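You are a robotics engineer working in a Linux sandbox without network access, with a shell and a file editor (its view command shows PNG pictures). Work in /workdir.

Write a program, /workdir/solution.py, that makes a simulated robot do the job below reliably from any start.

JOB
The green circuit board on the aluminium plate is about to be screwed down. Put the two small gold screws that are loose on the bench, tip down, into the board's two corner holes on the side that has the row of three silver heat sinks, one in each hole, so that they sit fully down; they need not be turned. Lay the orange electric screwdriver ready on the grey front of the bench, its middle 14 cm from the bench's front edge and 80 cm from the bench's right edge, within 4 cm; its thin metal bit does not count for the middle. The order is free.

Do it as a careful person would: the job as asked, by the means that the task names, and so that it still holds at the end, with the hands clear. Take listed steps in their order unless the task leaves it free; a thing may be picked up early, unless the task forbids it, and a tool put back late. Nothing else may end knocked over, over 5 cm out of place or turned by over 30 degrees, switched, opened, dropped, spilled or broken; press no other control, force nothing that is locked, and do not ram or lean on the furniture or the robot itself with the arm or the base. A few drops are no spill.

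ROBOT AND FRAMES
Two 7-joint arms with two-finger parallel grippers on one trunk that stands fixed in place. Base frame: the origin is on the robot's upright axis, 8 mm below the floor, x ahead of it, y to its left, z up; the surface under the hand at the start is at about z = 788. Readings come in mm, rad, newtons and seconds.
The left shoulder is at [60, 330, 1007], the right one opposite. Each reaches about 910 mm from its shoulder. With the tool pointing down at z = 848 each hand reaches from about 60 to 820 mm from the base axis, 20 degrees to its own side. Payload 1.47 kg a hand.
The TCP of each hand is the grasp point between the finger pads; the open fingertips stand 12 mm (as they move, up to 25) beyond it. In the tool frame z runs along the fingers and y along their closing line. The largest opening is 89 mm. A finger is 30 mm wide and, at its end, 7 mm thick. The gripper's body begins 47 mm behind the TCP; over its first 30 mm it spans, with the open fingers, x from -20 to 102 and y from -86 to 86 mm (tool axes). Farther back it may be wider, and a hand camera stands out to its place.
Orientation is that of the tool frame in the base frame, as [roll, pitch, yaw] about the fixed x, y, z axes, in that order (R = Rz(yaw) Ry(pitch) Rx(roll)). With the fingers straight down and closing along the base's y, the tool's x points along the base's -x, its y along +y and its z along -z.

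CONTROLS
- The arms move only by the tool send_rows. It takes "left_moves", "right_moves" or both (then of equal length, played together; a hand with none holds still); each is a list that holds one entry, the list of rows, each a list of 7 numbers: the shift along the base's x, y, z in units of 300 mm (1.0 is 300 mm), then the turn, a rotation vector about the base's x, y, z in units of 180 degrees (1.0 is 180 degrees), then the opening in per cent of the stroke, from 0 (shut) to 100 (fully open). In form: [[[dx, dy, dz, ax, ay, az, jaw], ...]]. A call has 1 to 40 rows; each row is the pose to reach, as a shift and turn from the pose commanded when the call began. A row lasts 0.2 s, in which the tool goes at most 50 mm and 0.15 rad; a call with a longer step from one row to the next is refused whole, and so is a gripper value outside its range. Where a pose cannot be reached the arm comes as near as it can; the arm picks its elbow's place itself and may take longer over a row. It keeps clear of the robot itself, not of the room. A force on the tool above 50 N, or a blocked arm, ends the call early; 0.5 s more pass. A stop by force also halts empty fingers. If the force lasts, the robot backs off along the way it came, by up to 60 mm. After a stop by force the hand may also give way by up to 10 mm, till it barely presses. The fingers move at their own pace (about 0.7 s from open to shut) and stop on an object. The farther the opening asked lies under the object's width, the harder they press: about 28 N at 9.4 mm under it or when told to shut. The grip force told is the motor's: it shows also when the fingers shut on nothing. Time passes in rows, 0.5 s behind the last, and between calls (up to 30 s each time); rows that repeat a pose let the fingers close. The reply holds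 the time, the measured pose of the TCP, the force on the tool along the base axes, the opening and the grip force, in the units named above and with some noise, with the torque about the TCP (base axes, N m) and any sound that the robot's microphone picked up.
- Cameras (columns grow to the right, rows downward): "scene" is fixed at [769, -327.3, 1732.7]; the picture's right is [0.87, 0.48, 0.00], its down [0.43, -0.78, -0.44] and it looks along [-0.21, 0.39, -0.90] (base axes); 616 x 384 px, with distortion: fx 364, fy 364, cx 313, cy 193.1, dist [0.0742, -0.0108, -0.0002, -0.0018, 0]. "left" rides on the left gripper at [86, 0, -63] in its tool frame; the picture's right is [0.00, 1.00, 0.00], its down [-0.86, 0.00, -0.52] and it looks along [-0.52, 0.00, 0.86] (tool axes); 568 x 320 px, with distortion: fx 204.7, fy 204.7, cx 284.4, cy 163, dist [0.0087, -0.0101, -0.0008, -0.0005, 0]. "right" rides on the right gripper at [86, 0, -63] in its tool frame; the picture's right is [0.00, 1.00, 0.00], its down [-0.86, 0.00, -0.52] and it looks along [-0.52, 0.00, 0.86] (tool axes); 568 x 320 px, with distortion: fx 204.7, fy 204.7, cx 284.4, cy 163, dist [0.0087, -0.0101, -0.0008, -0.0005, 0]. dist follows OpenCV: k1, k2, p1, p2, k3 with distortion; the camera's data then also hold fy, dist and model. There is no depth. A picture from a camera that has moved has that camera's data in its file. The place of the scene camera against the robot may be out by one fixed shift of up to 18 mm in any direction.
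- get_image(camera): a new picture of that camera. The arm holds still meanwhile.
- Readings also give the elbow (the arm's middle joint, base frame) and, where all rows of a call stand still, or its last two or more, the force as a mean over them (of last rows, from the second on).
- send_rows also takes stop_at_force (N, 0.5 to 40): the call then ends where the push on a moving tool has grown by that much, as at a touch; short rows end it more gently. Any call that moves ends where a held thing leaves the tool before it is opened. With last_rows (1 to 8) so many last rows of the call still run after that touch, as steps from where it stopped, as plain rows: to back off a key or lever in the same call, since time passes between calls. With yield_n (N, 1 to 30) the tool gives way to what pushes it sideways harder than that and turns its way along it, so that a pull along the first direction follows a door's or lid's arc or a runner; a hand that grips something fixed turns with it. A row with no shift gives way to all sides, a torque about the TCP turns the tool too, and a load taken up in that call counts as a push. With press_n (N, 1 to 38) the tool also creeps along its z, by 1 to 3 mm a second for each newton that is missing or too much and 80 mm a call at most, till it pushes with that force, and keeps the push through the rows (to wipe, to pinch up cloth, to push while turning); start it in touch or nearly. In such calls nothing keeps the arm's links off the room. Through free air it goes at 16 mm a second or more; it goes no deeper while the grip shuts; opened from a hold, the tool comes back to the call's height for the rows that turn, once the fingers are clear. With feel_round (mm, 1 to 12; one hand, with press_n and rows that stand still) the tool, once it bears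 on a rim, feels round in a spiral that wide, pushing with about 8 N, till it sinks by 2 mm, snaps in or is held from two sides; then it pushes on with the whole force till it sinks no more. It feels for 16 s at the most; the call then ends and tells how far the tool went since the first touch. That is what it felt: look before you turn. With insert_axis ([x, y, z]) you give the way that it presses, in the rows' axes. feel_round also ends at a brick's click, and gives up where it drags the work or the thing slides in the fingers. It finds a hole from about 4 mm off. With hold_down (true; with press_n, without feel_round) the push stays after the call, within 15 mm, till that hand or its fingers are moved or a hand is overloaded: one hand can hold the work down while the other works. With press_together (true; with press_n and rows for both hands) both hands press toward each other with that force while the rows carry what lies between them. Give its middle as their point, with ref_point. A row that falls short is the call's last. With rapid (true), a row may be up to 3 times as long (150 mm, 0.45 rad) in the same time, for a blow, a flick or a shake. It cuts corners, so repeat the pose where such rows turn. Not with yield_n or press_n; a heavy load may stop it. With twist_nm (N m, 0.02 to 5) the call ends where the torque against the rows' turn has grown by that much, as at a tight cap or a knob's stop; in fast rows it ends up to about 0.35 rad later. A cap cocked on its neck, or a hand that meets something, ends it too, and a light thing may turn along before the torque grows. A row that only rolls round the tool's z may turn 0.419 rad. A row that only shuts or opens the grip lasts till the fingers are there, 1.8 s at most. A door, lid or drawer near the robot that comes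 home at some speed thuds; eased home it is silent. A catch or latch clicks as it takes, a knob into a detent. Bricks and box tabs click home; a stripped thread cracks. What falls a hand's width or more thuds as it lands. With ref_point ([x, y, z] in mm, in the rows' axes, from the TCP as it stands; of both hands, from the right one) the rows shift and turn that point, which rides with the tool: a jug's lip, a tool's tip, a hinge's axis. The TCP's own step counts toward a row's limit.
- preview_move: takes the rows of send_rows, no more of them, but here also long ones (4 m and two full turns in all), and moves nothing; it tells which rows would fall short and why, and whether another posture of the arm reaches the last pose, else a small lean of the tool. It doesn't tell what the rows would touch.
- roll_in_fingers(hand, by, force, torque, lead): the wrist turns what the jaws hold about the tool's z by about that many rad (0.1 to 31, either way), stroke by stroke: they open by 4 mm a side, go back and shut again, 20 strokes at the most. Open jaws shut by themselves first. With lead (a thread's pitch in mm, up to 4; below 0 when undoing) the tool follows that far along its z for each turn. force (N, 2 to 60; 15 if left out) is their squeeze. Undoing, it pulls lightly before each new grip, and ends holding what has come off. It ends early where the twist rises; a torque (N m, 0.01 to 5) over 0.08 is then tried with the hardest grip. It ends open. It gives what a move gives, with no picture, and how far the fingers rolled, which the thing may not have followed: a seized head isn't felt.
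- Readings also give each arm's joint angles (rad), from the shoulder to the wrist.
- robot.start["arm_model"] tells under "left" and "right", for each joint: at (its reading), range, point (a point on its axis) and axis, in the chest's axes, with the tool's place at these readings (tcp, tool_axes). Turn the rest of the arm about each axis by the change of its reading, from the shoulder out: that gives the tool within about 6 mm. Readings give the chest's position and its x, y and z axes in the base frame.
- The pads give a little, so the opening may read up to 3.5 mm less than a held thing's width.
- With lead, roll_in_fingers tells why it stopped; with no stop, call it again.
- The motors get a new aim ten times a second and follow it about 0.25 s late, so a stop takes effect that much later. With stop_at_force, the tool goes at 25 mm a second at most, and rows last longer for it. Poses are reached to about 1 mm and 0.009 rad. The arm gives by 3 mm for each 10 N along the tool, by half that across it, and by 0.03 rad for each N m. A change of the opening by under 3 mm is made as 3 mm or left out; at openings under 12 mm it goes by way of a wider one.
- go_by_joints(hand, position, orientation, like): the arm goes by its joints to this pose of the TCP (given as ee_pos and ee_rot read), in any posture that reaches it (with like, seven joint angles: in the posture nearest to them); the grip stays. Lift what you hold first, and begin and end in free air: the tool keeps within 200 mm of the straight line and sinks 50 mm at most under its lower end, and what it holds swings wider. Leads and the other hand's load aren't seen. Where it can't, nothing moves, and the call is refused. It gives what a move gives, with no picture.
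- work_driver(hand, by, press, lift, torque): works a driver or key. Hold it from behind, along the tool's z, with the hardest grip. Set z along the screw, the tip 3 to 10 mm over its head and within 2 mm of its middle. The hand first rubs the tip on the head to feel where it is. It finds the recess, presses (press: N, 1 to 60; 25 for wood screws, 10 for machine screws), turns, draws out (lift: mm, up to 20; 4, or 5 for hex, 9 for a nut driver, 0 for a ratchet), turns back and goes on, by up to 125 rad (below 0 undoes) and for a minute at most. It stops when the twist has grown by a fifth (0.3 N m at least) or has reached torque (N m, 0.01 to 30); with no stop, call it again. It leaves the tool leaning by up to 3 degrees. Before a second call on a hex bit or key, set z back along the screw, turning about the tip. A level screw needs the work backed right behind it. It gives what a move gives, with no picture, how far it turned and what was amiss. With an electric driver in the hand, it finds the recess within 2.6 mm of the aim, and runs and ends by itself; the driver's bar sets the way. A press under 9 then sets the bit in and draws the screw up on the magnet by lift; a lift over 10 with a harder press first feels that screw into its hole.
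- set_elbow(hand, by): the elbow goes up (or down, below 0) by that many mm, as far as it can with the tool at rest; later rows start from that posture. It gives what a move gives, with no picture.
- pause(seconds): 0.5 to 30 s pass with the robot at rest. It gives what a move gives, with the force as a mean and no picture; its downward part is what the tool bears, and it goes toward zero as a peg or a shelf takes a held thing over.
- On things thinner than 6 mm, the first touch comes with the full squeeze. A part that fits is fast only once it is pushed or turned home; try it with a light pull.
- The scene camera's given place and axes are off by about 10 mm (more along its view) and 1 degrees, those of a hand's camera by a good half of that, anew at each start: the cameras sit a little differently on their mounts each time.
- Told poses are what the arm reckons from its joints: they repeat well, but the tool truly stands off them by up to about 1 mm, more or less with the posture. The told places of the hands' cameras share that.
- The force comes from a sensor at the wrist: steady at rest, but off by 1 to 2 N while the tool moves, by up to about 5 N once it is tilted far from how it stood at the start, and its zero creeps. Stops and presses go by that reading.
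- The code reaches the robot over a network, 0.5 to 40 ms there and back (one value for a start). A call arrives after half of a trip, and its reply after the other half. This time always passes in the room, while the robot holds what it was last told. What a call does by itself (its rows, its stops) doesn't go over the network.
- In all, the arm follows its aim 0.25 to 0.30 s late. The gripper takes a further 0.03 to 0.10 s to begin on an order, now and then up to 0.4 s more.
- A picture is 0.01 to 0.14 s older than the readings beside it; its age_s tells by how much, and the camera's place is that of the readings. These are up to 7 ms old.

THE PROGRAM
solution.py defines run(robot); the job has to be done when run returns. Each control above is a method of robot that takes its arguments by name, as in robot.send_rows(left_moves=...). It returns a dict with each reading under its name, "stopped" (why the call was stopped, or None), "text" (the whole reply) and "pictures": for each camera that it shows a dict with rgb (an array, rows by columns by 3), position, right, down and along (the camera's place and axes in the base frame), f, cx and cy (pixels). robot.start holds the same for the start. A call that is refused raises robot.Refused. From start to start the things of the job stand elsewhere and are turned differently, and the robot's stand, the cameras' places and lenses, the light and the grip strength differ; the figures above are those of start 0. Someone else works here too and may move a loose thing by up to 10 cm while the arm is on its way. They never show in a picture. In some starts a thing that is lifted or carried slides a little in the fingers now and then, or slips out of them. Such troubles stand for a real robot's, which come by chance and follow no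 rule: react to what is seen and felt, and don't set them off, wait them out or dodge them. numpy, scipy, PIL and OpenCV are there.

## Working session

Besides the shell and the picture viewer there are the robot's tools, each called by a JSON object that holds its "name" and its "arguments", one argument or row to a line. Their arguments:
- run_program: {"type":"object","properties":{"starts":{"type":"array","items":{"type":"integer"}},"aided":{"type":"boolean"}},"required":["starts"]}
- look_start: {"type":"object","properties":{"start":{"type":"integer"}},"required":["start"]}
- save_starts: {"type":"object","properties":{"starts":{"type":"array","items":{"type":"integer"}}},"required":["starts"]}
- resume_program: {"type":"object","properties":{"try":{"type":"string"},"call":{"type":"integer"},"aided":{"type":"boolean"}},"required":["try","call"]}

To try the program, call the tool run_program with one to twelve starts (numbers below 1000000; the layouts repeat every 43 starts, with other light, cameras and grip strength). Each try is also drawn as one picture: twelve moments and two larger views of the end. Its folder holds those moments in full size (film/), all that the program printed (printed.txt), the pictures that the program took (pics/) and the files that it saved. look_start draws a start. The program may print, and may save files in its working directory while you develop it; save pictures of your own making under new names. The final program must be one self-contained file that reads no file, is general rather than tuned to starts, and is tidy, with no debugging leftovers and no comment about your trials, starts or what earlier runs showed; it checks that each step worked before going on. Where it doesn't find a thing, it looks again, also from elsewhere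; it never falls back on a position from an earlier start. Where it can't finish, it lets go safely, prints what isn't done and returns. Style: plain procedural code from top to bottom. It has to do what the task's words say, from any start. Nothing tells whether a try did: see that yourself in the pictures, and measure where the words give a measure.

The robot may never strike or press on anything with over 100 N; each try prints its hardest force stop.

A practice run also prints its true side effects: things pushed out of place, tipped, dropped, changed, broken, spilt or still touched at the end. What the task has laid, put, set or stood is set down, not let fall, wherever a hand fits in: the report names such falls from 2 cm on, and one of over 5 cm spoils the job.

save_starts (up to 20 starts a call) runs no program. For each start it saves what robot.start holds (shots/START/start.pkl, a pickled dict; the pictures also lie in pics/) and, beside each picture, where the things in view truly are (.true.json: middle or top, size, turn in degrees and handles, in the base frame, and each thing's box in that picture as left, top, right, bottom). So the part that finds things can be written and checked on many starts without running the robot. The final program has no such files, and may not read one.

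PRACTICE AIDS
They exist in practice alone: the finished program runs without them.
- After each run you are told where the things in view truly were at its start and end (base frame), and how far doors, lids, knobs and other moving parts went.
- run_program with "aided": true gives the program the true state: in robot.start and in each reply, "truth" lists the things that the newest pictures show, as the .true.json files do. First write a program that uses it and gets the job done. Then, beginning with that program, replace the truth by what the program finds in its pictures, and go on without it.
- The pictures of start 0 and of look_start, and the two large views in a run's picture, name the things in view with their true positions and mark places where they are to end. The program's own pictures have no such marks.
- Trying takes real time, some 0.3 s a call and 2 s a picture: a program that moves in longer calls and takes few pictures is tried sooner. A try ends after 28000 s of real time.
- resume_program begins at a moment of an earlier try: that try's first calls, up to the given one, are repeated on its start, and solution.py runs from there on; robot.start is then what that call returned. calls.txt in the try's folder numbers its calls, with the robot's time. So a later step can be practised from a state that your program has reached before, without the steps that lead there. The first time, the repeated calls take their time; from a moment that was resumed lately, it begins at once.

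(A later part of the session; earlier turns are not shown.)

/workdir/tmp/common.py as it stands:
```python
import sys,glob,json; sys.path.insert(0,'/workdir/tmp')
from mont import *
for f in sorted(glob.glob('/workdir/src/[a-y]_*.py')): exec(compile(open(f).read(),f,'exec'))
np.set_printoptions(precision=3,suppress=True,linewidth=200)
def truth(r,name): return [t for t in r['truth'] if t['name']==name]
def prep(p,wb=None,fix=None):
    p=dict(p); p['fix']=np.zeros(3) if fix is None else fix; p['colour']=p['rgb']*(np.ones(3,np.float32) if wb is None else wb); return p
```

```bash
cd /workdir && cat src/d_screws.py src/f_run.py
```

```text
# ---------------------------------------------------------------- the screws

def find_holes(bot, hand):
    """The row of holes before the three heat sinks, first from high up and then from close by."""
    middle = find_board(bot, hand)
    for height, lean, sinks_in_view in ((130, 0.5, True), (60, 0.35, False)):
        for back, aside in ((30, 0), (45, 25), (35, -25)):
            move(bot, hand, middle + [-back, aside, height], tool_axes(0, lean))
            pic = look(bot, hand)
            holes = see_hole_row(pic, middle)
            if holes is not None and (not sinks_in_view or count_heat_sinks(pic, holes) == 3):
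                break
        else:
            raise RuntimeError("no row of holes is to be seen before three heat sinks")
        middle = holes[1]
    bot.bench_z = middle[2] - BOARD_HEIGHT
    return holes


def measure_hole(bot, corner):
    """The exact place of a hole, seen between the fingertips while they rest on the board."""
    if bot.row is None:
        take_hand(bot, "left")
        bot.row = find_holes(bot, "left")
    place, yaw = bot.row[CORNERS[corner]], board_yaw(bot.row)
    hand = min(SIDE, key=lambda hand: max(REACH - 30, from_shoulder(hand, place)[0]))
    distance, direction = from_shoulder(hand, place)
    axes = tool_axes(yaw, lean=max(0.0, distance - REACH) / (WRIST_TO_TIPS * np.cos(direction - yaw)))
    take_hand(bot, hand)
    swing(bot, hand, place + [-120, 0, 170], axes)
    set_jaw(bot, hand, NARROW)
    move(bot, hand, place, axes, PINCH + [-30, 0, 35])
    pic = look(bot, hand)
    place = see_hole(pic, place, 5)
    if place is not None:
        move(bot, hand, place, axes, PINCH + [-1, 0, 7], pace=10)
        if touch_down(bot, hand, 12):
            pic = look(bot, hand)
            place[2] = where(bot, hand, PINCH + [5, 0, 0])[2] - RIM
            place = see_hole(pic, place, 5)
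            rise(bot, hand, 10)
            if place is not None:
                bot.bench_z = place[2] - BOARD_HEIGHT
                return SimpleNamespace(hand=hand, place=place, axes=axes, side=SIDE[corner], seated=None)
    bot.row = None
    raise RuntimeError("the hole isn't where it was seen")


def find_screw(bot, hole):
    """Of the loose screws before the board, the one farthest to a hole's side."""
    yaw = board_yaw(bot.row)
    for offset in ((-150, 50, 170), (-70, 130, 160), (-70, -70, 160), (-240, 150, 170), (-240, -70, 170)):
        swing(bot, hole.hand, within_reach(hole.hand, bot.row[1] + level_axes(yaw) @ offset), tool_axes(yaw))
        loose = []
        for screw in see_screws(look(bot, hole.hand), bot.bench_z + HEAD_HEIGHT):
            ahead, aside, _ = (screw - bot.row[1]) @ level_axes(yaw)
            if -380 < ahead < 0 and -250 < aside < 310:
                loose.append((aside * hole.side, screw))
        if loose:
            return max(loose, key=lambda entry: entry[0])[1]
    raise RuntimeError("no loose screw is to be seen")


def follow_screw(bot, hand, screw, within):
    screw = see_screw(look(bot, hand), screw, within)
    if screw is None:
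        raise RuntimeError("the screw isn't where it was seen")
    return screw


def pinch_screw(bot, hand, screw, axes):
    """Pinch a standing screw by its washer, with the fingertips on the ground beside it.

    Gives the grip's place in the tool frame, or None where the fingers got no hold.
    """
    move(bot, hand, screw + 15 * UP, axes, PINCH, pace=20)
    screw = follow_screw(bot, hand, screw, 8)
    for _ in range(6):
        move(bot, hand, screw + 3.5 * UP, axes, PINCH, pace=5)
        settle(bot, hand, screw + 3.5 * UP, PINCH)
        if not touch_down(bot, hand, 9, 0.7):
            raise RuntimeError("the fingers found no ground beside the screw")
        screw[2] = where(bot, hand, PINCH)[2] + HEAD_HEIGHT
        screw = follow_screw(bot, hand, screw, 6)
        tcp, now = pose(bot, hand)
        x, y, _ = (screw - tcp) @ now
        if abs(x - PINCH[0]) < 1.2 and abs(y) < 0.35:
            break
    if 6 < set_jaw(bot, hand, SHUT) < 8:
        return np.array([x, 0, TIPS])
    set_jaw(bot, hand, NARROW)
    return None


def fetch_screw(bot, hole):
    """Bring a loose screw before a hole. Gives the grip's place in the tool frame."""
    hand, axes = hole.hand, tool_axes(board_yaw(bot.row))
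    screw = find_screw(bot, hole)
    move(bot, hand, screw, axes, spot=[0, 0, 90])
    grip = pinch_screw(bot, hand, follow_screw(bot, hand, screw, 20), axes)
    if grip is None:
        raise RuntimeError("the fingers got no hold of the screw")
    rise(bot, hand, 12, pace=3)
    rise(bot, hand, 28)
    move(bot, hand, hole.place, axes, grip + [-110, 0, 30], pace=20)
    if see_slide(look(bot, hand), where(bot, hand, grip), axes) > 2:
        raise RuntimeError("the screw slid in the fingers")
    return grip


def insert_screw(bot, hole, grip):
    """Lower the shank along the hole's far side till the fingers rest on the board, and let go."""
    hand, aim = hole.hand, grip + [FAR_SIDE, 0, 0]
    move(bot, hand, hole.place, hole.axes, aim + [-15, 0, SHANK + 14], pace=20)
    move(bot, hand, hole.place, hole.axes, aim + [0, 0, SHANK + 4], pace=5)
    for height in [SHANK + 2] + [RIM + 3] * 7:
        settle(bot, hand, hole.place, aim + [0, 0, height])
        touched = touch_down(bot, hand, height + 3, 0.7)
        miss = where(bot, hand, aim) - hole.place
        if np.abs(miss[:2]).max() < 0.3:
            break
    note("miss", miss.round(2))  # DEV
    if not touched or np.abs(miss - RIM * UP).max() > 2.5:
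        rise(bot, hand, 20, pace=5)
        move(bot, hand, hole.place, hole.axes, grip + [-110, 0, 25], pace=20)
        raise RuntimeError("the screw didn't go down into the hole")
    set_jaw(bot, hand, NARROW)
    rise(bot, hand, 12, pace=3)


def feel_head(bot, hole):
    """How high the screw's head stands over the board, by a light touch with the shut fingers."""
    set_jaw(bot, hole.hand, SHUT)
    move(bot, hole.hand, hole.place, hole.axes, PINCH + [0, 0, RIM + 7], pace=3)
    touch_down(bot, hole.hand, 9, 0.5, force=2)
    height = where(bot, hole.hand, PINCH)[2] - hole.place[2] - RIM
    rise(bot, hole.hand, 10, pace=3)
    set_jaw(bot, hole.hand, NARROW)
    return height


def tend_hole(bot, corner):
    """True where a screw is seen and felt to be fully down in a corner hole; else puts one in."""
    if corner not in bot.holes:
        bot.holes[corner] = measure_hole(bot, corner)
    hole = bot.holes[corner]
    hand = hole.hand
    if np.linalg.norm(pose(bot, hand)[0] - hole.place) > 60:
        take_hand(bot, hand)
        swing(bot, hand, hole.place + [-120, 0, 170], hole.axes)
        set_jaw(bot, hand, NARROW)
        move(bot, hand, hole.place, hole.axes, PINCH + [-30, 0, 35])
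    move(bot, hand, hole.place, hole.axes, PINCH + [0, 0, 14], pace=20)
    pic = look(bot, hand)
    screw = see_screw(pic, hole.place, 15)
    if screw is None:
        if see_hole(pic, hole.place, 3) is None:
            del bot.holes[corner]
            raise RuntimeError("neither the hole nor a screw is where the hole was")
        insert_screw(bot, hole, fetch_screw(bot, hole))
        return False
    note("seat", corner, ((screw - hole.place) @ hole.axes)[:2].round(1))  # DEV
    if hole.seated is not None and np.linalg.norm(screw - hole.seated) < 1:
        return True
    if np.linalg.norm(screw - hole.place) < 4 and feel_head(bot, hole) < SEATED:
        hole.seated = screw
        return False
    grip = pinch_screw(bot, hand, see_screw(pic, hole.place + (RIM + HEAD_HEIGHT) * UP, 20), hole.axes)
    if grip is None:
        raise RuntimeError("the screw stands proud of the board and the fingers get no hold of it")
    rise(bot, hand, 15, pace=3)
    insert_screw(bot, hole, grip)
    return False


# ---------------------------------------------------------------- the job

def see_through(bot, tend, *arguments):
    """Repeat a part of the job till it is seen to be done. Gives None then, else what was amiss."""
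    for _ in range(TRIES):
        try:
            if tend(bot, *arguments):
                return None
            trouble = "it wasn't seen to be in place"
        except (RuntimeError, bot.robot.Refused) as error:
            trouble = str(error)
            note("TROUBLE", trouble)  # DEV
            let_go(bot)
    return trouble


def run(robot):
    bot = SimpleNamespace(robot=robot, now=robot.start, jaw=dict.fromkeys(SIDE, OPEN), gain={}, fix={},
                          bench_z=ROUGH_BENCH_Z, row=None, holes={}, driver_place=None)
    screws = [(f"the screw for the {corner} corner hole", tend_hole, corner) for corner in CORNERS]
    troubles = {}
    for name, *part in screws + [("the electric driver", tend_driver)] + screws:
        troubles[name] = see_through(bot, *part)
    troubles["taking the hands clear"] = see_through(bot, lambda bot: make_room(bot) is None)
    for name, trouble in troubles.items():
        if trouble:
            print(f"Not done: {name} ({trouble}).")
```

```bash
cd /workdir && cat src/b_vision.py src/e_driver.py src/z_dev.py
```

```text
# ---------------------------------------------------------------- camera geometry
# A picture carries "fix": the shift from the camera's told place to its true one.

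def heading(yaw):
    return np.array([np.cos(yaw), np.sin(yaw), 0.0])


def level_axes(yaw):
    return Rotation.from_euler("z", yaw).as_matrix()


def board_yaw(holes):
    across = holes[0] - holes[2]
    return np.arctan2(-across[0], across[1])


def camera_pose(pic):
    axes = np.column_stack([pic["right"], pic["down"], pic["along"]])
    return pic["position"] + axes @ pic["fix"], axes


def project(pic, points):
    """Pixels of base-frame points; far outside the picture where the lens can't see them."""
    centre, axes = camera_pose(pic)
    local = (np.asarray(points, float) - centre) @ axes
    depth = np.maximum(local[..., 2], 1e-3)
    x, y = local[..., 0] / depth, local[..., 1] / depth
    k1, k2, p1, p2, k3 = pic["dist"]
    r2 = x * x + y * y
    gain = 1 + r2 * (k1 + r2 * (k2 + r2 * k3))
    u = pic["cx"] + pic["f"] * (x * gain + 2 * p1 * x * y + p2 * (r2 + 2 * x * x))
    v = pic["cy"] + pic["fy"] * (y * gain + p1 * (r2 + 2 * y * y) + 2 * p2 * x * y)
    return np.where((r2 < 3.5)[..., None], np.stack([u, v], -1), -1000.0)


def on_plane(pic, pixels, point, normal=UP):
    """Where the rays through the pixels meet a plane."""
    centre, axes = camera_pose(pic)
    matrix = np.array([[pic["f"], 0, pic["cx"]], [0, pic["fy"], pic["cy"]], [0, 0, 1]])
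    pixels = np.asarray(pixels, float)
    flat = cv2.undistortPoints(pixels.reshape(-1, 1, 2), matrix, np.array(pic["dist"], float))
    rays = np.insert(flat.reshape(pixels.shape), 2, 1.0, axis=-1) @ axes.T
    return centre + rays * ((point - centre) @ normal / (rays @ normal))[..., None]


def plan_view(pic, centre, yaw, half_x, half_y, step):
    """The picture laid on a level plane: colours, base-frame points and their pixels."""
    xs = np.arange(-round(half_x / step), round(half_x / step) + 1) * step
    ys = np.arange(-round(half_y / step), round(half_y / step) + 1) * step
    grid = np.stack(np.broadcast_arrays(xs[:, None], ys[None, :], 0.0), -1)
    points = centre + grid @ level_axes(yaw).T
    pixels = project(pic, points).astype(np.float32)
    return cv2.remap(pic["colour"], pixels, None, cv2.INTER_CUBIC).clip(0), points, pixels


def log_ratio(colour, a, b):
    return np.log((colour[..., a] + 8) / (colour[..., b] + 8))


def blobs(mask):
    """The connected parts of a mask as index pairs, largest first."""
    labels, _ = ndimage.label(mask, np.ones((3, 3)))
    return sorted(ndimage.value_indices(labels, ignore_value=0).values(), key=lambda b: -len(b[0]))


def morph(mask, operation, size):
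    disc = cv2.getStructuringElement(cv2.MORPH_ELLIPSE, (size, size))
    return cv2.morphologyEx(mask.astype(np.uint8), operation, disc) > 0


# ---------------------------------------------------------------- finding things in a picture

def grey_balance(pic):
    """Channel gains that make the bench front, which fills the picture's top, neutral."""
    grey = np.median(pic["rgb"][:120, 150:-150].reshape(-1, 3), axis=0)
    return (grey.mean() / grey).astype(np.float32)


def see_fingertips(pic):
    """The pixel in the middle of each finger's near end edge, against the plain bench."""
    grey = pic["colour"].mean(2)
    top, left = 155, 120
    window = grey[top:245, left:-left]
    dark, light = np.percentile(window, 2), np.median(window)
    parts = [b for b in blobs(window < dark + 0.4 * (light - dark)) if b[0].max() == len(window) - 1]
    tips = []
    for rows, cols in parts[:2]:
        row, col = top + rows.min(), left + round(cols[rows <= rows.min() + 1].mean())
        strip = grey[row - 5:row + 5, col - 2:col + 3].mean(1)
        light, dark = strip[:2].mean(), strip[-2:].mean()
        if light - dark < 10:
            return None
        v = row + 4.5 - ((light - strip) / (light - dark)).sum()
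        line = cv2.getRectSubPix(grey, (21, 1), (float(col), float(v + 1.2)))[0]
        weight = np.clip((light - line) / (light - dark) - 0.25, 1e-6, 0.5)
        tips.append((col + np.average(np.arange(-10, 11), weights=weight), v))
    return np.array(sorted(tips)) if len(tips) == 2 else None


def see_board(pic, z):
    """Roughly the middle of the near edge of the largest circuit-board green patch."""
    colour, points, _ = plan_view(pic, [*(pic["position"][:2] + [200, 0]), z], 0, 260, 450, 2)
    green = (log_ratio(colour, 1, 0) > 0.65) & (log_ratio(colour, 1, 2) > 0.3)
    for part in blobs(morph(green, cv2.MORPH_DILATE, 25)):
        patch = points[part][green[part]]
        edge = patch[patch[:, 0] < np.percentile(patch[:, 0], 2) + 30]
        low, high = np.percentile(edge[:, 1], [1, 99])
        if len(patch) > 200 and 110 < high - low < 240:
            return np.array([np.median(edge[:, 0]), (low + high) / 2, z])
    return None


def ring_match(colour, step):
    """How much each place of a plan view looks like a hole in its bright solder ring."""
    reach = round(4.8 / step)
    radius = np.hypot(*np.mgrid[-reach:reach + 1, -reach:reach + 1]) * step
    ring = cv2.GaussianBlur(((radius > 2) & (radius < 4)).astype(np.float32), (0, 0), 0.5 / step)
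    score = cv2.matchTemplate(colour[..., 0].copy(), ring, cv2.TM_CCOEFF_NORMED,
                              mask=(radius < 4.8).astype(np.float32))
    return np.pad(np.where(np.abs(score) <= 1, score, 0), reach)


def see_hole_row(pic, near):
    """The left, middle and right hole along an edge of the board; their span tells how far off they are."""
    step = 0.5
    colour, points, _ = plan_view(pic, near, 0, 70, 150, step)
    score = ring_match(colour, step)
    green = cv2.blur((log_ratio(colour, 1, 0) > 0.4).astype(np.float32), (31, 31))
    peaks = (score == ndimage.maximum_filter(score, 13)) & (score > 0.55) & (green > 0.15)
    places, scores = points[peaks], score[peaks]
    centre, _ = camera_pose(pic)
    best, row = 0, None
    for i, j in np.argwhere(places[:, None, 1] - places[None, :, 1] > 0.7 * HOLE_SPAN):
        off_middle = np.linalg.norm(places - (places[i] + places[j]) / 2, axis=1)
        trio = [i, off_middle.argmin(), j]
        span = np.linalg.norm(places[i] - places[j])
        if abs(span / HOLE_SPAN - 1) < 0.2 and off_middle.min() < 2.5 and scores[trio].sum() > best:
            best, row = scores[trio].sum(), centre + (places[trio] - centre) * HOLE_SPAN / span
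    return row


def count_heat_sinks(pic, holes):
    """How many bright blocks stand side by side right behind a row of holes."""
    yaw = board_yaw(holes)
    colour, _, _ = plan_view(pic, holes[1] + 35 * heading(yaw) + SINK_HEIGHT * UP, yaw, 6, 90, 1)
    brightness = np.median(colour.min(2), axis=0, keepdims=True)
    return sum(len(cols) > 25 for _, cols in blobs(brightness > 0.85 * np.median(brightness)))


def see_hole(pic, near, within):
    """The middle of an empty hole that lies within some mm of a point, at that point's height."""
    step = 0.1
    colour, points, _ = plan_view(pic, near, 0, within + 4.8, within + 4.8, step)
    score = ring_match(colour, step)
    best = np.unravel_index(score.argmax(), score.shape)
    if score[best] < 0.7 or np.abs(points[best] - near).max() > within - step:
        return None
    return points[best].copy()


def goldness(pic):
    """How much yellower each pixel is than its surroundings."""
    warm = log_ratio(pic["colour"], 0, 2)
    coded = np.clip(warm * 60 + 128, 0, 255).astype(np.uint8)
    return warm - ((cv2.medianBlur(coded, 61) - 127.5) / 60).clip(-0.1)


def see_screws(pic, z):
    """The middles, at a height, of the screw-sized gold patches with no other gold round them."""
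    gold = goldness(pic)
    centre, axes = camera_pose(pic)
    golden = np.argwhere(gold > 0.2)
    found = []
    for rows, cols in blobs(gold > 0.2):
        if len(rows) < 6:
            break
        peak = np.percentile(gold[rows, cols], 90)
        core = gold[rows, cols] > 0.45 * peak
        rows, cols = rows[core], cols[core]
        point = on_plane(pic, [cols.mean(), rows.mean()], z * UP)
        mm = (point - centre) @ axes[:, 2] / pic["f"]
        red, green, blue = pic["colour"][rows, cols].mean(0)
        if peak > 0.35 and 0 < mm < 2 and 15 < len(rows) * mm * mm < 130 and green - blue > 0.35 * (red - blue):
            away = np.linalg.norm(golden - [rows.mean(), cols.mean()], axis=1) * mm
            if np.sum((away > 12) & (away < 22)) * mm * mm < 45:
                found.append(point)
    return found


def see_screw(pic, near, within):
    """The screw that stands within some mm of a point."""
    close = [point for point in see_screws(pic, near[2]) if np.linalg.norm(point - near) < within]
    return close[0] if close else None


def see_slide(pic, grip, axes):
    """How far a screw in the gap between the fingers has slid from where it was gripped."""
    pixels = np.argwhere(goldness(pic) > 0.35)[:, ::-1]
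    pixels = pixels[np.all(np.abs(pixels - project(pic, grip)) < [6, 20], axis=1)]
    if len(pixels) < 30:
        return np.inf
    ends = np.percentile((on_plane(pic, pixels, grip + 2 * axes[:, 2], axes[:, 2]) - grip) @ axes[:, 0], [3, 97])
    return abs(ends.mean())


def see_driver(pic, bench_z):
    """The driver's middle and the yaw in which its bit points, away from the orange housing."""
    step = 1.5
    centre, axes = camera_pose(pic)
    under = np.array([*(centre + 200 * axes[:, 2])[:2], bench_z + DRIVER_RADIUS])
    colour, points, _ = plan_view(pic, under, 0, 400, 400, step)
    redness, yellowness = log_ratio(colour, 0, 1), log_ratio(colour, 1, 2)
    orange = (redness > 0.25) & (yellowness > 0.25 * redness) & (yellowness < 1.1 * redness)
    for rows, cols in blobs(orange & (redness > 0.4)):
        if len(rows) * step * step < 1500:
            break
        hull = cv2.convexHull(np.column_stack([cols, rows]).astype(np.int32))
        patch = points[cv2.fillConvexPoly(np.zeros(orange.shape, np.uint8), hull, 1) > 0]
        along = np.append(np.linalg.eigh(np.cov(patch[:, :2].T))[1][:, 1], 0)
        frame = np.column_stack([along, np.cross(UP, along), UP])
        low, high = np.percentile(patch @ frame, [0.5, 99.5], axis=0)
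        length, width, _ = high - low
        if not (110 < length < 170 and 35 < width < 85):
            continue
        middle = frame @ (low + high) / 2
        ahead, aside, _ = ((points[redness > 0.25] - middle) @ frame).T
        grip_rings = (np.abs(aside) < 20) & (np.abs(np.abs(ahead) - length / 2 - 45) < 35)
        vote = np.sign(ahead[grip_rings]).sum()
        if abs(vote) * step * step > 60:
            along = along * np.sign(vote)
            return middle + ORANGE_TO_MIDDLE * along, np.arctan2(along[1], along[0])
    return None


def see_bench_corner(pics, bench_z):
    """The front right corner and the yaw of the bench, from the blue-green sheet that ends there."""
    step = 3
    sheet, seen = False, False
    for pic in pics:
        colour, points, pixels = plan_view(pic, [400, -600, bench_z], 0, 400, 750, step)
        u, v = pixels[..., 0], pixels[..., 1]
        beside_fingers = (v < 185) | (np.abs(u - pic["cx"]) > 220)
        clear = (u > 2) & (u < pic["rgb"].shape[1] - 3) & (v > 2) & (v < 280) & beside_fingers
        smooth = cv2.blur(colour, (3, 3))
        teal = ((log_ratio(smooth, 1, 0) > 0.1) & (log_ratio(smooth, 2, 0) > 0.1)
                & (np.abs(log_ratio(smooth, 2, 1)) < 0.14))
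        sheet, seen = sheet | (teal & clear), seen | clear
    parts = blobs(morph(morph(sheet, cv2.MORPH_CLOSE, 5), cv2.MORPH_OPEN, 9))
    if not parts:
        return None
    rows, cols = parts[0]
    seen = morph(seen, cv2.MORPH_ERODE, 11)
    front = [(rows[cols == c].min(), c) for c in np.unique(cols)]
    right = [(r, cols[rows == r].min()) for r in np.unique(rows)]
    front, right = (np.array([points[cell] for cell in edge if seen[cell]]) for edge in (front, right))
    if len(front) * step < 400 or len(right) * step < 150:
        return None
    yaw = -np.arctan(siegelslopes(front[:, 0], front[:, 1])[0])
    depth, side = (front @ level_axes(yaw))[:, 0], (right @ level_axes(yaw))[:, 1]
    corner = np.array([np.median(depth), np.median(side), bench_z])
    if (np.abs(depth - corner[0]) < 10).sum() * step < 350 or (np.abs(side - corner[1]) < 12).sum() * step < 150:
        return None
    return level_axes(yaw) @ corner, yaw



# ---------------------------------------------------------------- the driver

def find_driver_place(bot):
    """Where the driver's middle belongs, measured from the bench's corner, and the bench's yaw."""
    for x in (430, 350, 500):
        pics = []
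        for y in (-200, -480, -750):
            swing(bot, "right", [x, y, bot.bench_z + 290], tool_axes(-np.pi / 2, 0.15))
            pics.append(look(bot, "right"))
        found = see_bench_corner(pics, bot.bench_z)
        if found is not None:
            corner, yaw = found
            return corner + level_axes(yaw) @ [FROM_FRONT, FROM_RIGHT, DRIVER_RADIUS], yaw
    raise RuntimeError("the bench's front right corner is nowhere to be seen")


def find_driver(bot, around):
    for ahead, aside, yaw in ((120, -60, -1.2), (0, 40, -1.5), (200, -200, -0.8), (60, -260, -1.5), (120, 120, -1.0)):
        swing(bot, "right", around + [ahead, aside, 220], tool_axes(yaw))
        found = see_driver(look(bot, "right"), bot.bench_z)
        if found is not None:
            return found
    raise RuntimeError("the electric driver is nowhere to be seen")


def follow_driver(bot, middle, yaw):
    """Hover along the driver, with the camera over its middle, till it is seen right there."""
    for _ in range(4):
        move(bot, "right", middle, tool_axes(yaw + np.pi), spot=[40, 0, 130])
        found = see_driver(look(bot, "right"), bot.bench_z)
        if found is None:
            break
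        if np.linalg.norm(found[0] - middle) < 15 and heading(yaw) @ heading(found[1]) > 0.99:
            return found
        middle, yaw = found
    raise RuntimeError("the driver isn't where it was seen")


def tend_driver(bot):
    """True where the driver is seen in its place; else lays it there, along the front edge."""
    hand = "right"
    take_hand(bot, hand)
    if bot.driver_place is None:
        bot.driver_place = find_driver_place(bot)
    place, bench_yaw = bot.driver_place
    middle, yaw = find_driver(bot, place)
    set_jaw(bot, hand, OPEN)
    middle, yaw = follow_driver(bot, middle, yaw)
    if np.linalg.norm(middle - place) < 15:
        return True

    grip = np.array([GRIP_TO_MIDDLE, 0, 6])  # the driver's middle in the tool frame
    move(bot, hand, middle + 55 * UP, tool_axes(yaw + np.pi), grip)
    found = see_driver(look(bot, hand), bot.bench_z)
    if found is None or np.any(np.abs((found[0] - middle) @ level_axes(yaw)) > [20, 8, 1]):
        raise RuntimeError("the driver isn't where it was seen")
    move(bot, hand, middle + 30 * UP, spot=grip)
    if touch_down(bot, hand, 30, pace=4, force=6):
        raise RuntimeError("the fingers met something beside the driver")
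    if not 33 < set_jaw(bot, hand, SHUT) < 52:
        raise RuntimeError("the fingers got no hold of the driver")

    rise(bot, hand, 14, pace=4)
    overshoot = max(0.0, (middle - place) @ heading(bench_yaw) - 50)  # drawn clear of the board before it turns
    move(bot, hand, middle - overshoot * heading(bench_yaw) + 14 * UP, spot=grip, pace=15)
    move(bot, hand, place + 14 * UP, tool_axes(bench_yaw - np.pi / 2), grip, pace=15)
    touch_down(bot, hand, 18, force=8)
    set_jaw(bot, hand, OPEN)
    rise(bot, hand, 50, pace=10)
    return False


# ==== DEV ====
import pickle, sys, traceback, time
np.set_printoptions(precision=2, suppress=True, linewidth=200)
LOG = []; NOTES = []
def note(*a): NOTES.append(f"[{len(LOG)}] " + " ".join(map(str, a)))
class Proxy:
    def __init__(s, r): s._r = r; s.start = r.start; s.Refused = r.Refused; s.last = {k: v for k, v in r.start.items() if k not in ('pictures',)}
    def __getattr__(s, name):
        f = getattr(s._r, name)
        def call(**kw):
            st = [fr.name for fr in traceback.extract_stack()[:-1] if fr.name not in ('wrapped', '<module>')]
            st = '>'.join(st[st.index('run') + 2:])
            try: r = f(**kw)
            except s.Refused as e:
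                LOG.append(dict(name=name, kw=kw, st=st, refused=str(e), last=s.last)); raise
            if name != 'get_image': s.last = {k: v for k, v in r.items() if k != 'pictures'}
            LOG.append(dict(name=name, kw=kw, st=st, r=r, last=s.last, cam=kw.get('camera')))
            return r
        return call
STATE = {}
def trace(name):
    f = globals()[name]
    def wrapped(*a, **k):
        if a and hasattr(a[0], "robot"): STATE['bot'] = a[0]
        r = f(*a, **k); note(name, [x for x in a if isinstance(x, str)], '->', repr(r).replace('\n', '').replace('array', '').replace('  ', '')[:200]); STATE.setdefault(name, []).append((len(LOG), [x for x in a if isinstance(x, (str, np.ndarray, float, int)) or hasattr(x, "side")], r)); return r
    globals()[name] = wrapped
for n in 'find_holes count_heat_sinks measure_hole find_screw pinch_screw see_slide feel_head insert_screw find_driver_place see_driver'.split():
    if n in globals(): trace(n)
_run = run
def run(robot):
    try: _run(Proxy(robot))
    except Exception as e:
        note(traceback.format_exc()); print('EXC', repr(e))
    finally:
        b = STATE.pop('bot', None)
        if b: STATE['fix'] = b.fix; STATE['gain'] = b.gain
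        STATE['truth'] = robot.start.get('truth')
        pickle.dump((LOG, STATE), open('log.pkl', 'wb')); open('notes.txt', 'w').write('\n'.join(NOTES) + '\n')
```

```bash
cd /workdir && cat tmp/exp2.py; echo ------; cat tmp/exp5.py; echo -----; cat tmp/rel.py; echo ----; cat tmp/sum.py; echo ----; cat tmp/l2.py; ls runs | tail -30
```

```text
def jaws(bot, hand, seq):
    if seq == 'roll':
        bot.now = bot.robot.roll_in_fingers(hand=hand, by=0.1, force=2); bot.jaw[hand] = NARROW; note(bot.now['text'][-300:]); return
    for part in (seq if isinstance(seq[0], list) else [seq]):
        rows = [[0, 0, 0, 0, 0, 0, j] for j in part]
        bot.jaw[hand] = part[-1]
        bot.now = bot.robot.send_rows(**{hand + "_moves": [rows]})
    return bot.now[hand + '_width']
STYLES = dict(
    ramp=(0, 2.5, [[3.5] * 2, [7] * 2, [10.5] * 2, [15] * 2], -10),
    fine=(0, 2.5, [.5 * k for k in range(31)], -10),
    zero=(0, 2.5, [[8.2] * 3, [15] * 3], -10),
    just=(0, 2.5, [[9] * 3, [15] * 3], -10),
    mid=(0, 2.5, [15] * 3, 0),
    roll=(0, 2.5, 'roll', -10))
def run(robot):
    bot = SimpleNamespace(robot=robot, now=robot.start, jaw=dict.fromkeys(SIDE, OPEN), gain={}, fix={},
                          bench_z=ROUGH_BENCH_Z, row=None, holes={}, driver_place=None)
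    hand = 'left'; take_hand(bot, hand); axes = tool_axes(0)
    o = np.array([t for t in robot.start['truth'] if t['name'] == 'grey bench front'][0]['top']); bot.bench_z = o[2]
    def tr(near):
        T = [t for t in bot.now['truth'] if t['name'] == 'board screw']
        if not T: return np.zeros(3), -1, 0
        t = min(T, key=lambda t: np.linalg.norm(t['centre'] - near)); return np.array(t['centre']), t['tilt'], t['yaw']
    out = STATE['out'] = []
    names = list(STYLES); K = {420: 0, 429: 1, 480: 2, 412: 3, 421: 4, 477: 5}.get(int(o[0]), 0)
    B = level_axes(np.radians([t for t in robot.start['truth'] if t['name'] == 'grey bench front'][0]['yaw'] + 90))
    for n, s in enumerate([o + B @ [40, 30, 0], o + B @ [40, -140, 0]]):
        name = names[(2 * K + n + K // 3) % len(names)]; g, h, seq, x = STYLES[name]; spot = np.array([x, 0, TIPS])
        swing(bot, hand, s + 170 * UP, axes); set_jaw(bot, hand, NARROW); low = None
        try:
            for k in range(25):
                if low is None:
                    screw = np.array([s[0], s[1], o[2] + 1])
                    move(bot, hand, screw, axes, spot=[0, 0, 60])
                    move(bot, hand, screw + 15 * UP, axes, spot, pace=20)
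                    screw = follow_screw(bot, hand, screw, 8)
                    move(bot, hand, screw + 3.5 * UP, axes, spot, pace=5)
                    touch_down(bot, hand, 9, .7); low = pose(bot, hand)[0]; s0 = tr(s)[0]
                else:
                    move(bot, hand, low + 4 * UP, axes); touch_down(bot, hand, 7, .7)
                w = jaws(bot, hand, [g] * 3); f = bot.now[hand + '_grasp_force']
                rise(bot, hand, 8, pace=3)
                if h: move(bot, hand, low + h * UP, axes, pace=2)
                else: touch_down(bot, hand, 11, .7)
                a = tr(s); z = pose(bot, hand)[0][2] - low[2]
                jaws(bot, hand, seq); b = tr(s); heard = 'thud' in bot.now['text']
                if seq[-1] != NARROW: set_jaw(bot, hand, NARROW)
                out.append(dict(name=name, w=w, f=f, z=z, a=a[0] - s0, d=b[0] - a[0], tilt=b[1], dyaw=b[2] - a[2], thud=heard))
                s = b[0]
                if b[1] > 20 or b[1] < 0 or np.linalg.norm(s - s0) > 80 or s[2] < s0[2] - 5: break
                if np.linalg.norm((s - s0)[:2]) > 1.5: low = None; rise(bot, hand, 15)
        except (RuntimeError, robot.Refused) as e: note('TROUBLE', e)
    swing(bot, hand, [150, 600, 1060], tool_axes(1.8, -0.2)); look(bot, hand)
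------
def run(robot):
    bot = SimpleNamespace(robot=robot, now=robot.start, jaw=dict.fromkeys(SIDE, OPEN), gain={}, fix={},
                          bench_z=ROUGH_BENCH_Z, row=None, holes={}, driver_place=None)
    hand = 'left'; take_hand(bot, hand); axes = tool_axes(0)
    o = np.array([t for t in robot.start['truth'] if t['name'] == 'grey bench front'][0]['top']); bot.bench_z = o[2]
    def tr(near):
        T = [t for t in bot.now['truth'] if t['name'] == 'board screw']
        if not T: return np.zeros(3), -1, 0
        t = min(T, key=lambda t: np.linalg.norm(t['centre'] - near)); return np.array(t['centre']), t['tilt'], t['yaw']
    out = STATE['out'] = []
    B = level_axes(np.radians([t for t in robot.start['truth'] if t['name'] == 'grey bench front'][0]['yaw'] + 90))
    for n, s in enumerate([o + B @ [40, 30, 0], o + B @ [40, -140, 0]]):
        spot = PINCH
        swing(bot, hand, s + 170 * UP, axes); set_jaw(bot, hand, NARROW); low = None
        try:
            for k in range(45):
                h = 0.4 + k * 0.04
                if low is None:
                    screw = np.array([s[0], s[1], o[2] + 1])
                    move(bot, hand, screw, axes, spot=[0, 0, 60])
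                    move(bot, hand, screw + 15 * UP, axes, spot, pace=20)
                    screw = follow_screw(bot, hand, screw, 8)
                    move(bot, hand, screw + 3.5 * UP, axes, spot, pace=5)
                    touch_down(bot, hand, 9, .7); low = pose(bot, hand)[0]; s0 = tr(s)[0]
                else:
                    move(bot, hand, low + 4 * UP, axes); touch_down(bot, hand, 7, .7)
                w = set_jaw(bot, hand, SHUT); z0 = pose(bot, hand)[0][2]
                rise(bot, hand, 6, pace=3)
                move(bot, hand, low + h * UP, axes, pace=1.5)
                a = tr(s); z = pose(bot, hand)[0][2] - z0
                set_jaw(bot, hand, NARROW); b = tr(s); heard = 'thud' in bot.now['text']
                out.append(dict(name=round(z * 3) / 3, w=w, f=0, z=z, a=a[0] - s0, t0=a[1], d=b[0] - a[0], tilt=b[1], dyaw=b[2] - a[2], thud=heard))
                s = b[0]
                if b[1] > 20 or b[1] < 0 or np.linalg.norm(s - s0) > 80 or s[2] < s0[2] - 5: break
                if np.linalg.norm((s - s0)[:2]) > 1.5: low = None; rise(bot, hand, 15)
        except (RuntimeError, robot.Refused) as e: note('TROUBLE', e)
    swing(bot, hand, [150, 600, 1060], tool_axes(1.8, -0.2)); look(bot, hand)
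-----
import sys,glob,pickle,numpy as np
from scipy.spatial.transform import Rotation
np.set_printoptions(precision=1,suppress=True,linewidth=220)
for p in sys.argv[1:]:
  for d in sorted(glob.glob(f'/workdir/runs/{p}_start*')):
    X=pickle.load(open(d+'/log.pkl','rb')); L=X[0] if isinstance(X,tuple) else X
    H={}
    prev={}
    for i,l in enumerate(L):
        r=l.get('r')
        if not r: continue
        for t in r.get('truth',[]):
            if 'screw hole' in t['name']: H[t['name']]=np.array(t['top'])
        if l['name']=='get_image': continue
        for h in('left','right'):
            w=r[h+'_width']
            if h in prev and 6<prev[h][h+'_width']<8 and w>9:
                q=prev[h]; P=np.array(q[h+'_ee_pos']); R=Rotation.from_euler('xyz',q[h+'_ee_rot']).as_matrix(); Q=P+R@[-10,0,24.7]
                n,hh=min(H.items(),key=lambda e:np.linalg.norm(e[1]-Q))
                def S(r):
                    T=[t for t in r.get('truth',[]) if t['name']=='board screw' and np.linalg.norm(t['centre']-Q)<80]
                    if not T: return None
                    t=min(T,key=lambda t:np.linalg.norm(t['centre']-Q)); return (t['centre']-hh).astype(int).tolist(),t['tilt'],int(t['yaw'])
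                after=[S(x['r']) for x in L[i:i+9] if 'r' in x]
                a=[x for k,x in enumerate(after) if k==0 or x!=after[k-1]]
                print(d[14:],i,h[0],n[5],'Fz',q[h+'_force'][2],S(q),'->',*a[:3])
            prev[h]=r
----
exec(open('/workdir/tmp/common.py').read())
np.set_printoptions(precision=1)
for d in sorted(glob.glob(f'/workdir/runs/{sys.argv[1]}_start*'),key=lambda d:int(d.split('start')[1])):
    L,ST=pickle.load(open(d+'/log.pkl','rb')); N=open(d+'/notes.txt').read().split('\n')
    T=[t for l in L if l['name']=='get_image' for t in l['r'].get('truth',[])]
    out=f"{d.split('start')[1]}: t={L[-1]['last']['time']:.0f}"
    if T:
        last=lambda n:[t for t in T if t['name']==n][-1]
        o=np.array(last('grey bench front')['top']); H=[np.array(last(f'near {c} screw hole')['top']) for c in('left','right')]
        q=H[1]-o; B=level_axes(np.arctan2(q[1],q[0])-np.arctan2(-231,239))
        for h in H:
            s=[t for t in T if t['name']=='board screw' and np.linalg.norm(t['centre']-h)<40]
            out+=f" {(s[-1]['centre']-h).astype(int)}t{s[-1]['tilt']}" if s else ' none'
        dr=last('electric screwdriver'); out+=f" drv {((dr['centre']-o)@B-[0,-280,22]).round()} tilt {dr['tilt']}"
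        if 'find_driver_place' in ST: out+=f" goal {((ST['find_driver_place'][0][2][0]-o)@B-[0,-280,22]).round()}"
    out+=f" sinks {[r[2] for r in ST.get('count_heat_sinks',[])]} slide {[round(float(r[2]),1) for r in ST.get('see_slide',[])]} feel {[round(float(r[2]),1) for r in ST.get('feel_head',[])]} seat "+'|'.join(n.split(' ',2)[2].replace('eft','').replace('ight','') for n in N if ' seat ' in n)
    print(out)
    for n in N:
        if 'TROUBLE' in n or 'Error' in n: print('    ',n[:170])
----
import sys,pickle,numpy as np
from scipy.spatial.transform import Rotation
L,ST=pickle.load(open('/workdir/runs/'+sys.argv[1]+'/log.pkl','rb'))
h="left"; a,b=int(sys.argv[2]),int(sys.argv[3])
for i,l in enumerate(L):
    if not a<=i<b or 'refused' in l or l['name']=='get_image': continue
    kw=l['kw']; h=kw.get('hand') or kw.get('camera') or ('left' if 'left_moves' in kw else 'right' if 'right_moves' in kw else h); r=l['last']
    P=np.array(r[h+'_ee_pos']); R=Rotation.from_euler('xyz',r[h+'_ee_rot']).as_matrix(); Q=P+R@[-10,0,24.7]
    T=[t for t in l['r'].get('truth',[]) if t['name']=='board screw' and np.linalg.norm(t['centre']-Q)<90]
    print(i,'>'.join(l['st'].replace('>play','').split('>')[-2:]),r['time'],'w',r[h+'_width'],r[h+'_grasp_force'],Q.round(1),'F',r[h+'_force'],[(np.array(t['centre']).astype(int).tolist(),t['tilt'],t['yaw']) for t in T],(r['stopped'] or '')[:60],'THUD'*('thud' in r['text']))
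013_start3
013_start5
013_start9
014_start14
015_start0
015_start9
016_start12
016_start13
016_start14
016_start15
016_start16
016_start9
017_start0
017_start9
018_start43
018_start44
018_start45
018_start46
018_start47
018_start48
018_start49
018_start50
018_start51
018_start53
018_start54
018_start55
019_start0
019_start16
019_start54
019_start9
```

```bash
cd /workdir && python3 - <<'E'
import pickle
L,ST=pickle.load(open('runs/018_start44/log.pkl','rb'))
for t in ST['truth']:
    if any(k in t['name'] for k in ('screw','board','plate','bench')): print(t)
E
cat tmp/exp3.py; python3 tmp/rel.py 018 | cut -c1-150; ls runs/018_start44
```

```text
{'name': 'near left screw hole', 'top': [643.0, -4.0, 781.0], 'size': [5.0, 5.0], 'yaw': -97.0}
{'name': 'board screw', 'centre': [443.0, -59.0, 771.0], 'size': [7.0, 7.0, 13.0], 'yaw': -97.0, 'tilt': 0, 'foot_top_z': [764.0, 777.0]}
{'name': 'near right screw hole', 'top': [632.0, -171.0, 781.0], 'size': [5.0, 5.0], 'yaw': -97.0}
{'name': 'electric screwdriver', 'centre': [503.0, -321.0, 794.0], 'size': [240.0, 50.0, 44.0], 'yaw': -87.0, 'tilt': 0, 'foot_top_z': [772.0, 816.0]}
{'name': 'grey bench front', 'top': [419.0, 84.0, 772.0], 'size': [800.0, 240.0], 'yaw': -97.0}
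{'name': 'screwdriver trigger', 'centre': [523.0, -273.0, 794.0], 'handles': [[524.0, -255.0, 794.0]], 'moves': 'turns', 'axis': [0.0, 0.0, 1.0], 'pivot': [523.0, -299.0, 794.0], 'now': -0.0, 'shut_open': [0.0, 6.0]}
{'name': 'screwdriver bit', 'centre': [492.0, -179.0, 794.0], 'moves': 'turns', 'axis': [-0.05, 1.0, 0.0], 'pivot': [493.0, -185.0, 794.0], 'now': -0.0, 'shut_open': [0.0, 360.0]}
{'name': 'air screwdriver bit', 'centre': [689.0, -318.0, 780.0], 'moves': 'turns', 'axis': [-1.0, 0.07, 0.0], 'pivot': [700.0, -319.0, 780.0], 'now': 0.0, 'shut_open': [0.0, 360.0]}
{'name': 'aluminium chassis plate', 'centre': [727.0, -118.0, 819.0], 'size': [381.0, 236.0, 95.0], 'yaw': -94.0, 'tilt': 0, 'foot_top_z': [772.0, 867.0]}
{'name': 'air screwdriver', 'centre': [787.0, -326.0, 780.0], 'size': [158.0, 17.0, 17.0], 'yaw': -4.0, 'tilt': 0, 'foot_top_z': [772.0, 789.0]}
def run(robot):
    bot = SimpleNamespace(robot=robot, now=robot.start, jaw=dict.fromkeys(SIDE, OPEN), gain={}, fix={},
                          bench_z=ROUGH_BENCH_Z, row=None, holes={}, driver_place=None)
    hole = measure_hole(bot, "left"); hand = hole.hand; axes = hole.axes
    screw = find_screw(bot, hole)
    move(bot, hand, screw, axes, spot=[0, 0, 90])
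    grip = pinch_screw(bot, hand, follow_screw(bot, hand, screw, 20), axes)
    low = where(bot, hand, grip); out = STATE['scan'] = []
    def probe(tag, base, off):
        move(bot, hand, base + off, axes, grip, pace=2)
        bot.now = robot.pause(seconds=1); bot.now = robot.pause(seconds=6)
        p = where(bot, hand, grip)
        T = [t for t in bot.now['truth'] if t['name'] == 'board screw']
        t = min(T, key=lambda t: np.linalg.norm(t['centre'] - p))
        out.append((tag, p - base, bot.now[hand + '_mean force'], bot.now[hand + '_torque'], t['centre'], t['tilt']))
    for h in [2, 4, 6, 8, 10, 14, 12, 10, 9, 8, 7, 6, 5, 4, 3, 2, 1, 14]: probe('bench', low, h * UP)
    rise(bot, hand, 28)
    move(bot, hand, hole.place, axes, grip + [-110, 0, 30], pace=20)
    move(bot, hand, hole.place, hole.axes, grip + [-15, 0, SHANK + 14], pace=20); look(bot, hand)
    for h in [14, 12, 10, 8, 6, 5, 4, 3, 2]: probe('hole', hole.place, h * UP)
    for y in [1, 2, 3, 4, 6, 0, -1, -2, -3, -4, -6, 0]: probe('y', hole.place, [0, y, 3])
    for x in [1, 2, 3, 0, -1, -2, -3, -4, -6, 0]: probe('x', hole.place, [x, 0, 3])
    rise(bot, hand, 28)
    swing(bot, hand, [150, 600, 1060], tool_axes(1.8, -0.2)); look(bot, hand)
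018_start43 80 l l Fz 0.6 ([1, 0, 2], 0, -132) -> ([14, -6, 1], 0, -8) None
018_start43 131 l l Fz 0.5 ([1, 0, 2], 2, -94) -> ([-19, 2, -9], 0, 143)
018_start43 193 l l Fz 0.4 ([1, 0, 1], 0, 144) -> ([1, 0, -1], 0, 146)
018_start44 104 l l Fz 0.8 ([1, -1, 2], 0, -97) -> ([-1, 0, -1], 0, -98)
018_start44 187 r r Fz 0.3 ([1, 0, 2], 0, -97) -> ([0, 0, -1], 0, -100)
018_start45 90 l l Fz 0.5 ([1, -1, 2], 2, -94) -> ([1, 0, -1], 0, -86)
018_start45 186 r r Fz 0.7 ([1, 0, 2], 1, -94) -> ([0, 0, -1], 0, -95)
018_start46 67 l l Fz 0.5 ([0, 0, 1], 0, -85) -> ([0, 0, -1], 0, -85)
018_start46 139 l r Fz 0.6 ([2, 0, 1], 0, -85) -> ([2, 0, 1], 0, -85)
018_start46 176 l r Fz 0.5 ([0, 0, 1], 1, -86) -> ([0, 0, -1], 0, -86)
018_start47 85 l l Fz 0.7 ([0, 0, 1], 2, -94) -> ([0, 0, -1], 0, -112)
018_start47 178 r r Fz 0.4 ([1, 0, 1], 1, -94) -> ([2, 0, 1], 6, -94)
018_start47 404 r r Fz 20.6 ([-9, -3, -9], 0, 75) -> ([-9, -3, -9], 0, 75)
018_start48 72 l l Fz 0.8 ([1, 0, 1], 2, -94) -> ([0, 0, -1], 0, -114)
018_start48 137 l r Fz 0.7 ([1, 0, 1], 1, -94) -> ([0, 1, -1], 0, -113)
018_start49 66 l l Fz 0.2 ([1, 1, 2], 1, -86) -> ([0, 0, -1], 0, -117)
018_start49 142 r r Fz 0.2 ([1, -1, 2], 1, -86) -> ([0, 0, 0], 2, -104) ([0, -1, -1], 0, -107)
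018_start50 85 l l Fz 0.3 ([1, 0, 1], 2, -119) -> ([2, 0, 1], 6, -118)
018_start50 124 l l Fz 0.5 ([1, -1, 1], 6, -114) -> ([0, 0, -1], 0, -108)
018_start50 191 l r Fz 0.6 ([1, -1, 1], 0, -90) -> ([1, -1, 1], 0, -89)
018_start50 225 l r Fz 0.6 ([-1, -1, 1], 0, -131) -> ([0, 0, -1], 0, -129)
018_start51 112 l l Fz 0.3 ([1, -1, 2], 2, -89) -> ([0, -1, -1], 0, -86)
018_start51 182 r r Fz 0.8 ([1, 0, 2], 1, -89) -> None
018_start51 251 r r Fz 0.9 ([-109, -6, -7], 72, 105) -> ([-108, -6, -10], 0, 104)
018_start51 320 r r Fz 0.9 ([0, 0, 2], 0, 108) -> ([-1, 0, -1], 0, 109)
018_start53 72 l l Fz 0.7 ([1, 0, 1], 2, -124) -> ([1, 0, 1], 0, -124) ([1, 0, 1], 1, -124) ([1, 0, 1], 0, -124)
018_start53 97 l l Fz 0.4 ([0, 0, 1], 0, -124) -> ([-1, 0, -1], 0, -104)
018_start53 169 l r Fz 0.7 ([1, 0, 1], 7, -88) -> ([1, 2, -1], 3, -84) ([0, 0, -1], 0, -101) ([0, -1, -1], 0, -101)
018_start54 74 l l Fz 0.7 ([1, 0, 1], 1, -92) -> ([-1, 0, -1], 0, -96)
018_start54 169 r r Fz 0.8 ([1, 0, 1], 2, -91) -> ([13, 27, 1], 0, 69) None
018_start55 75 l l Fz 0.2 ([1, -1, 1], 1, -93) -> ([-1, 0, -1], 0, -94)
018_start55 151 r r Fz 0.4 ([1, -1, 1], 1, -93) -> ([-47, -27, -3], 180, -62)
018_start55 183 r r Fz 0.6 ([-114, 2, -3], 178, -62) -> None
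018_start55 218 r r Fz 0.3 ([-113, 1, -3], 175, -63) -> ([-113, 0, -3], 180, -63)
018_start55 251 r r Fz 0.1 ([-112, 1, -3], 178, -63) -> ([-112, 0, -3], 180, -63)
018_start55 293 r r Fz -0.1 ([-113, 1, -3], 176, -64) -> ([-113, 1, -3], 180, -64)
018_start55 359 r r Fz 0.0 ([-113, 1, -3], 178, -68) -> None
018_start55 483 r r Fz -0.2 ([-3, -1, 9], 180, -73) -> ([-3, -1, 9], 180, -73)
018_start55 518 r r Fz 0.2 ([-4, -1, 9], 179, -73) -> ([-4, -1, 9], 180, -73)
018_start55 555 r r Fz 0.1 ([-3, -1, 9], 180, -73) -> ([-3, -1, 9], 180, -73)
018_start55 590 r r Fz 0.1 ([-3, -1, 9], 179, -73) -> ([-3, -1, 9], 180, -73)
018_start55 621 r r Fz 0.4 ([-4, -1, 9], 179, -73) -> ([-4, -1, 9], 180, -73)
018_start55 649 r r Fz 0.4 ([-4, -1, 9], 179, -73) -> ([-4, -1, 9], 180, -73)
calls.txt
film
film.png
log.pkl
notes.txt
pics
printed.txt
solution.py
```

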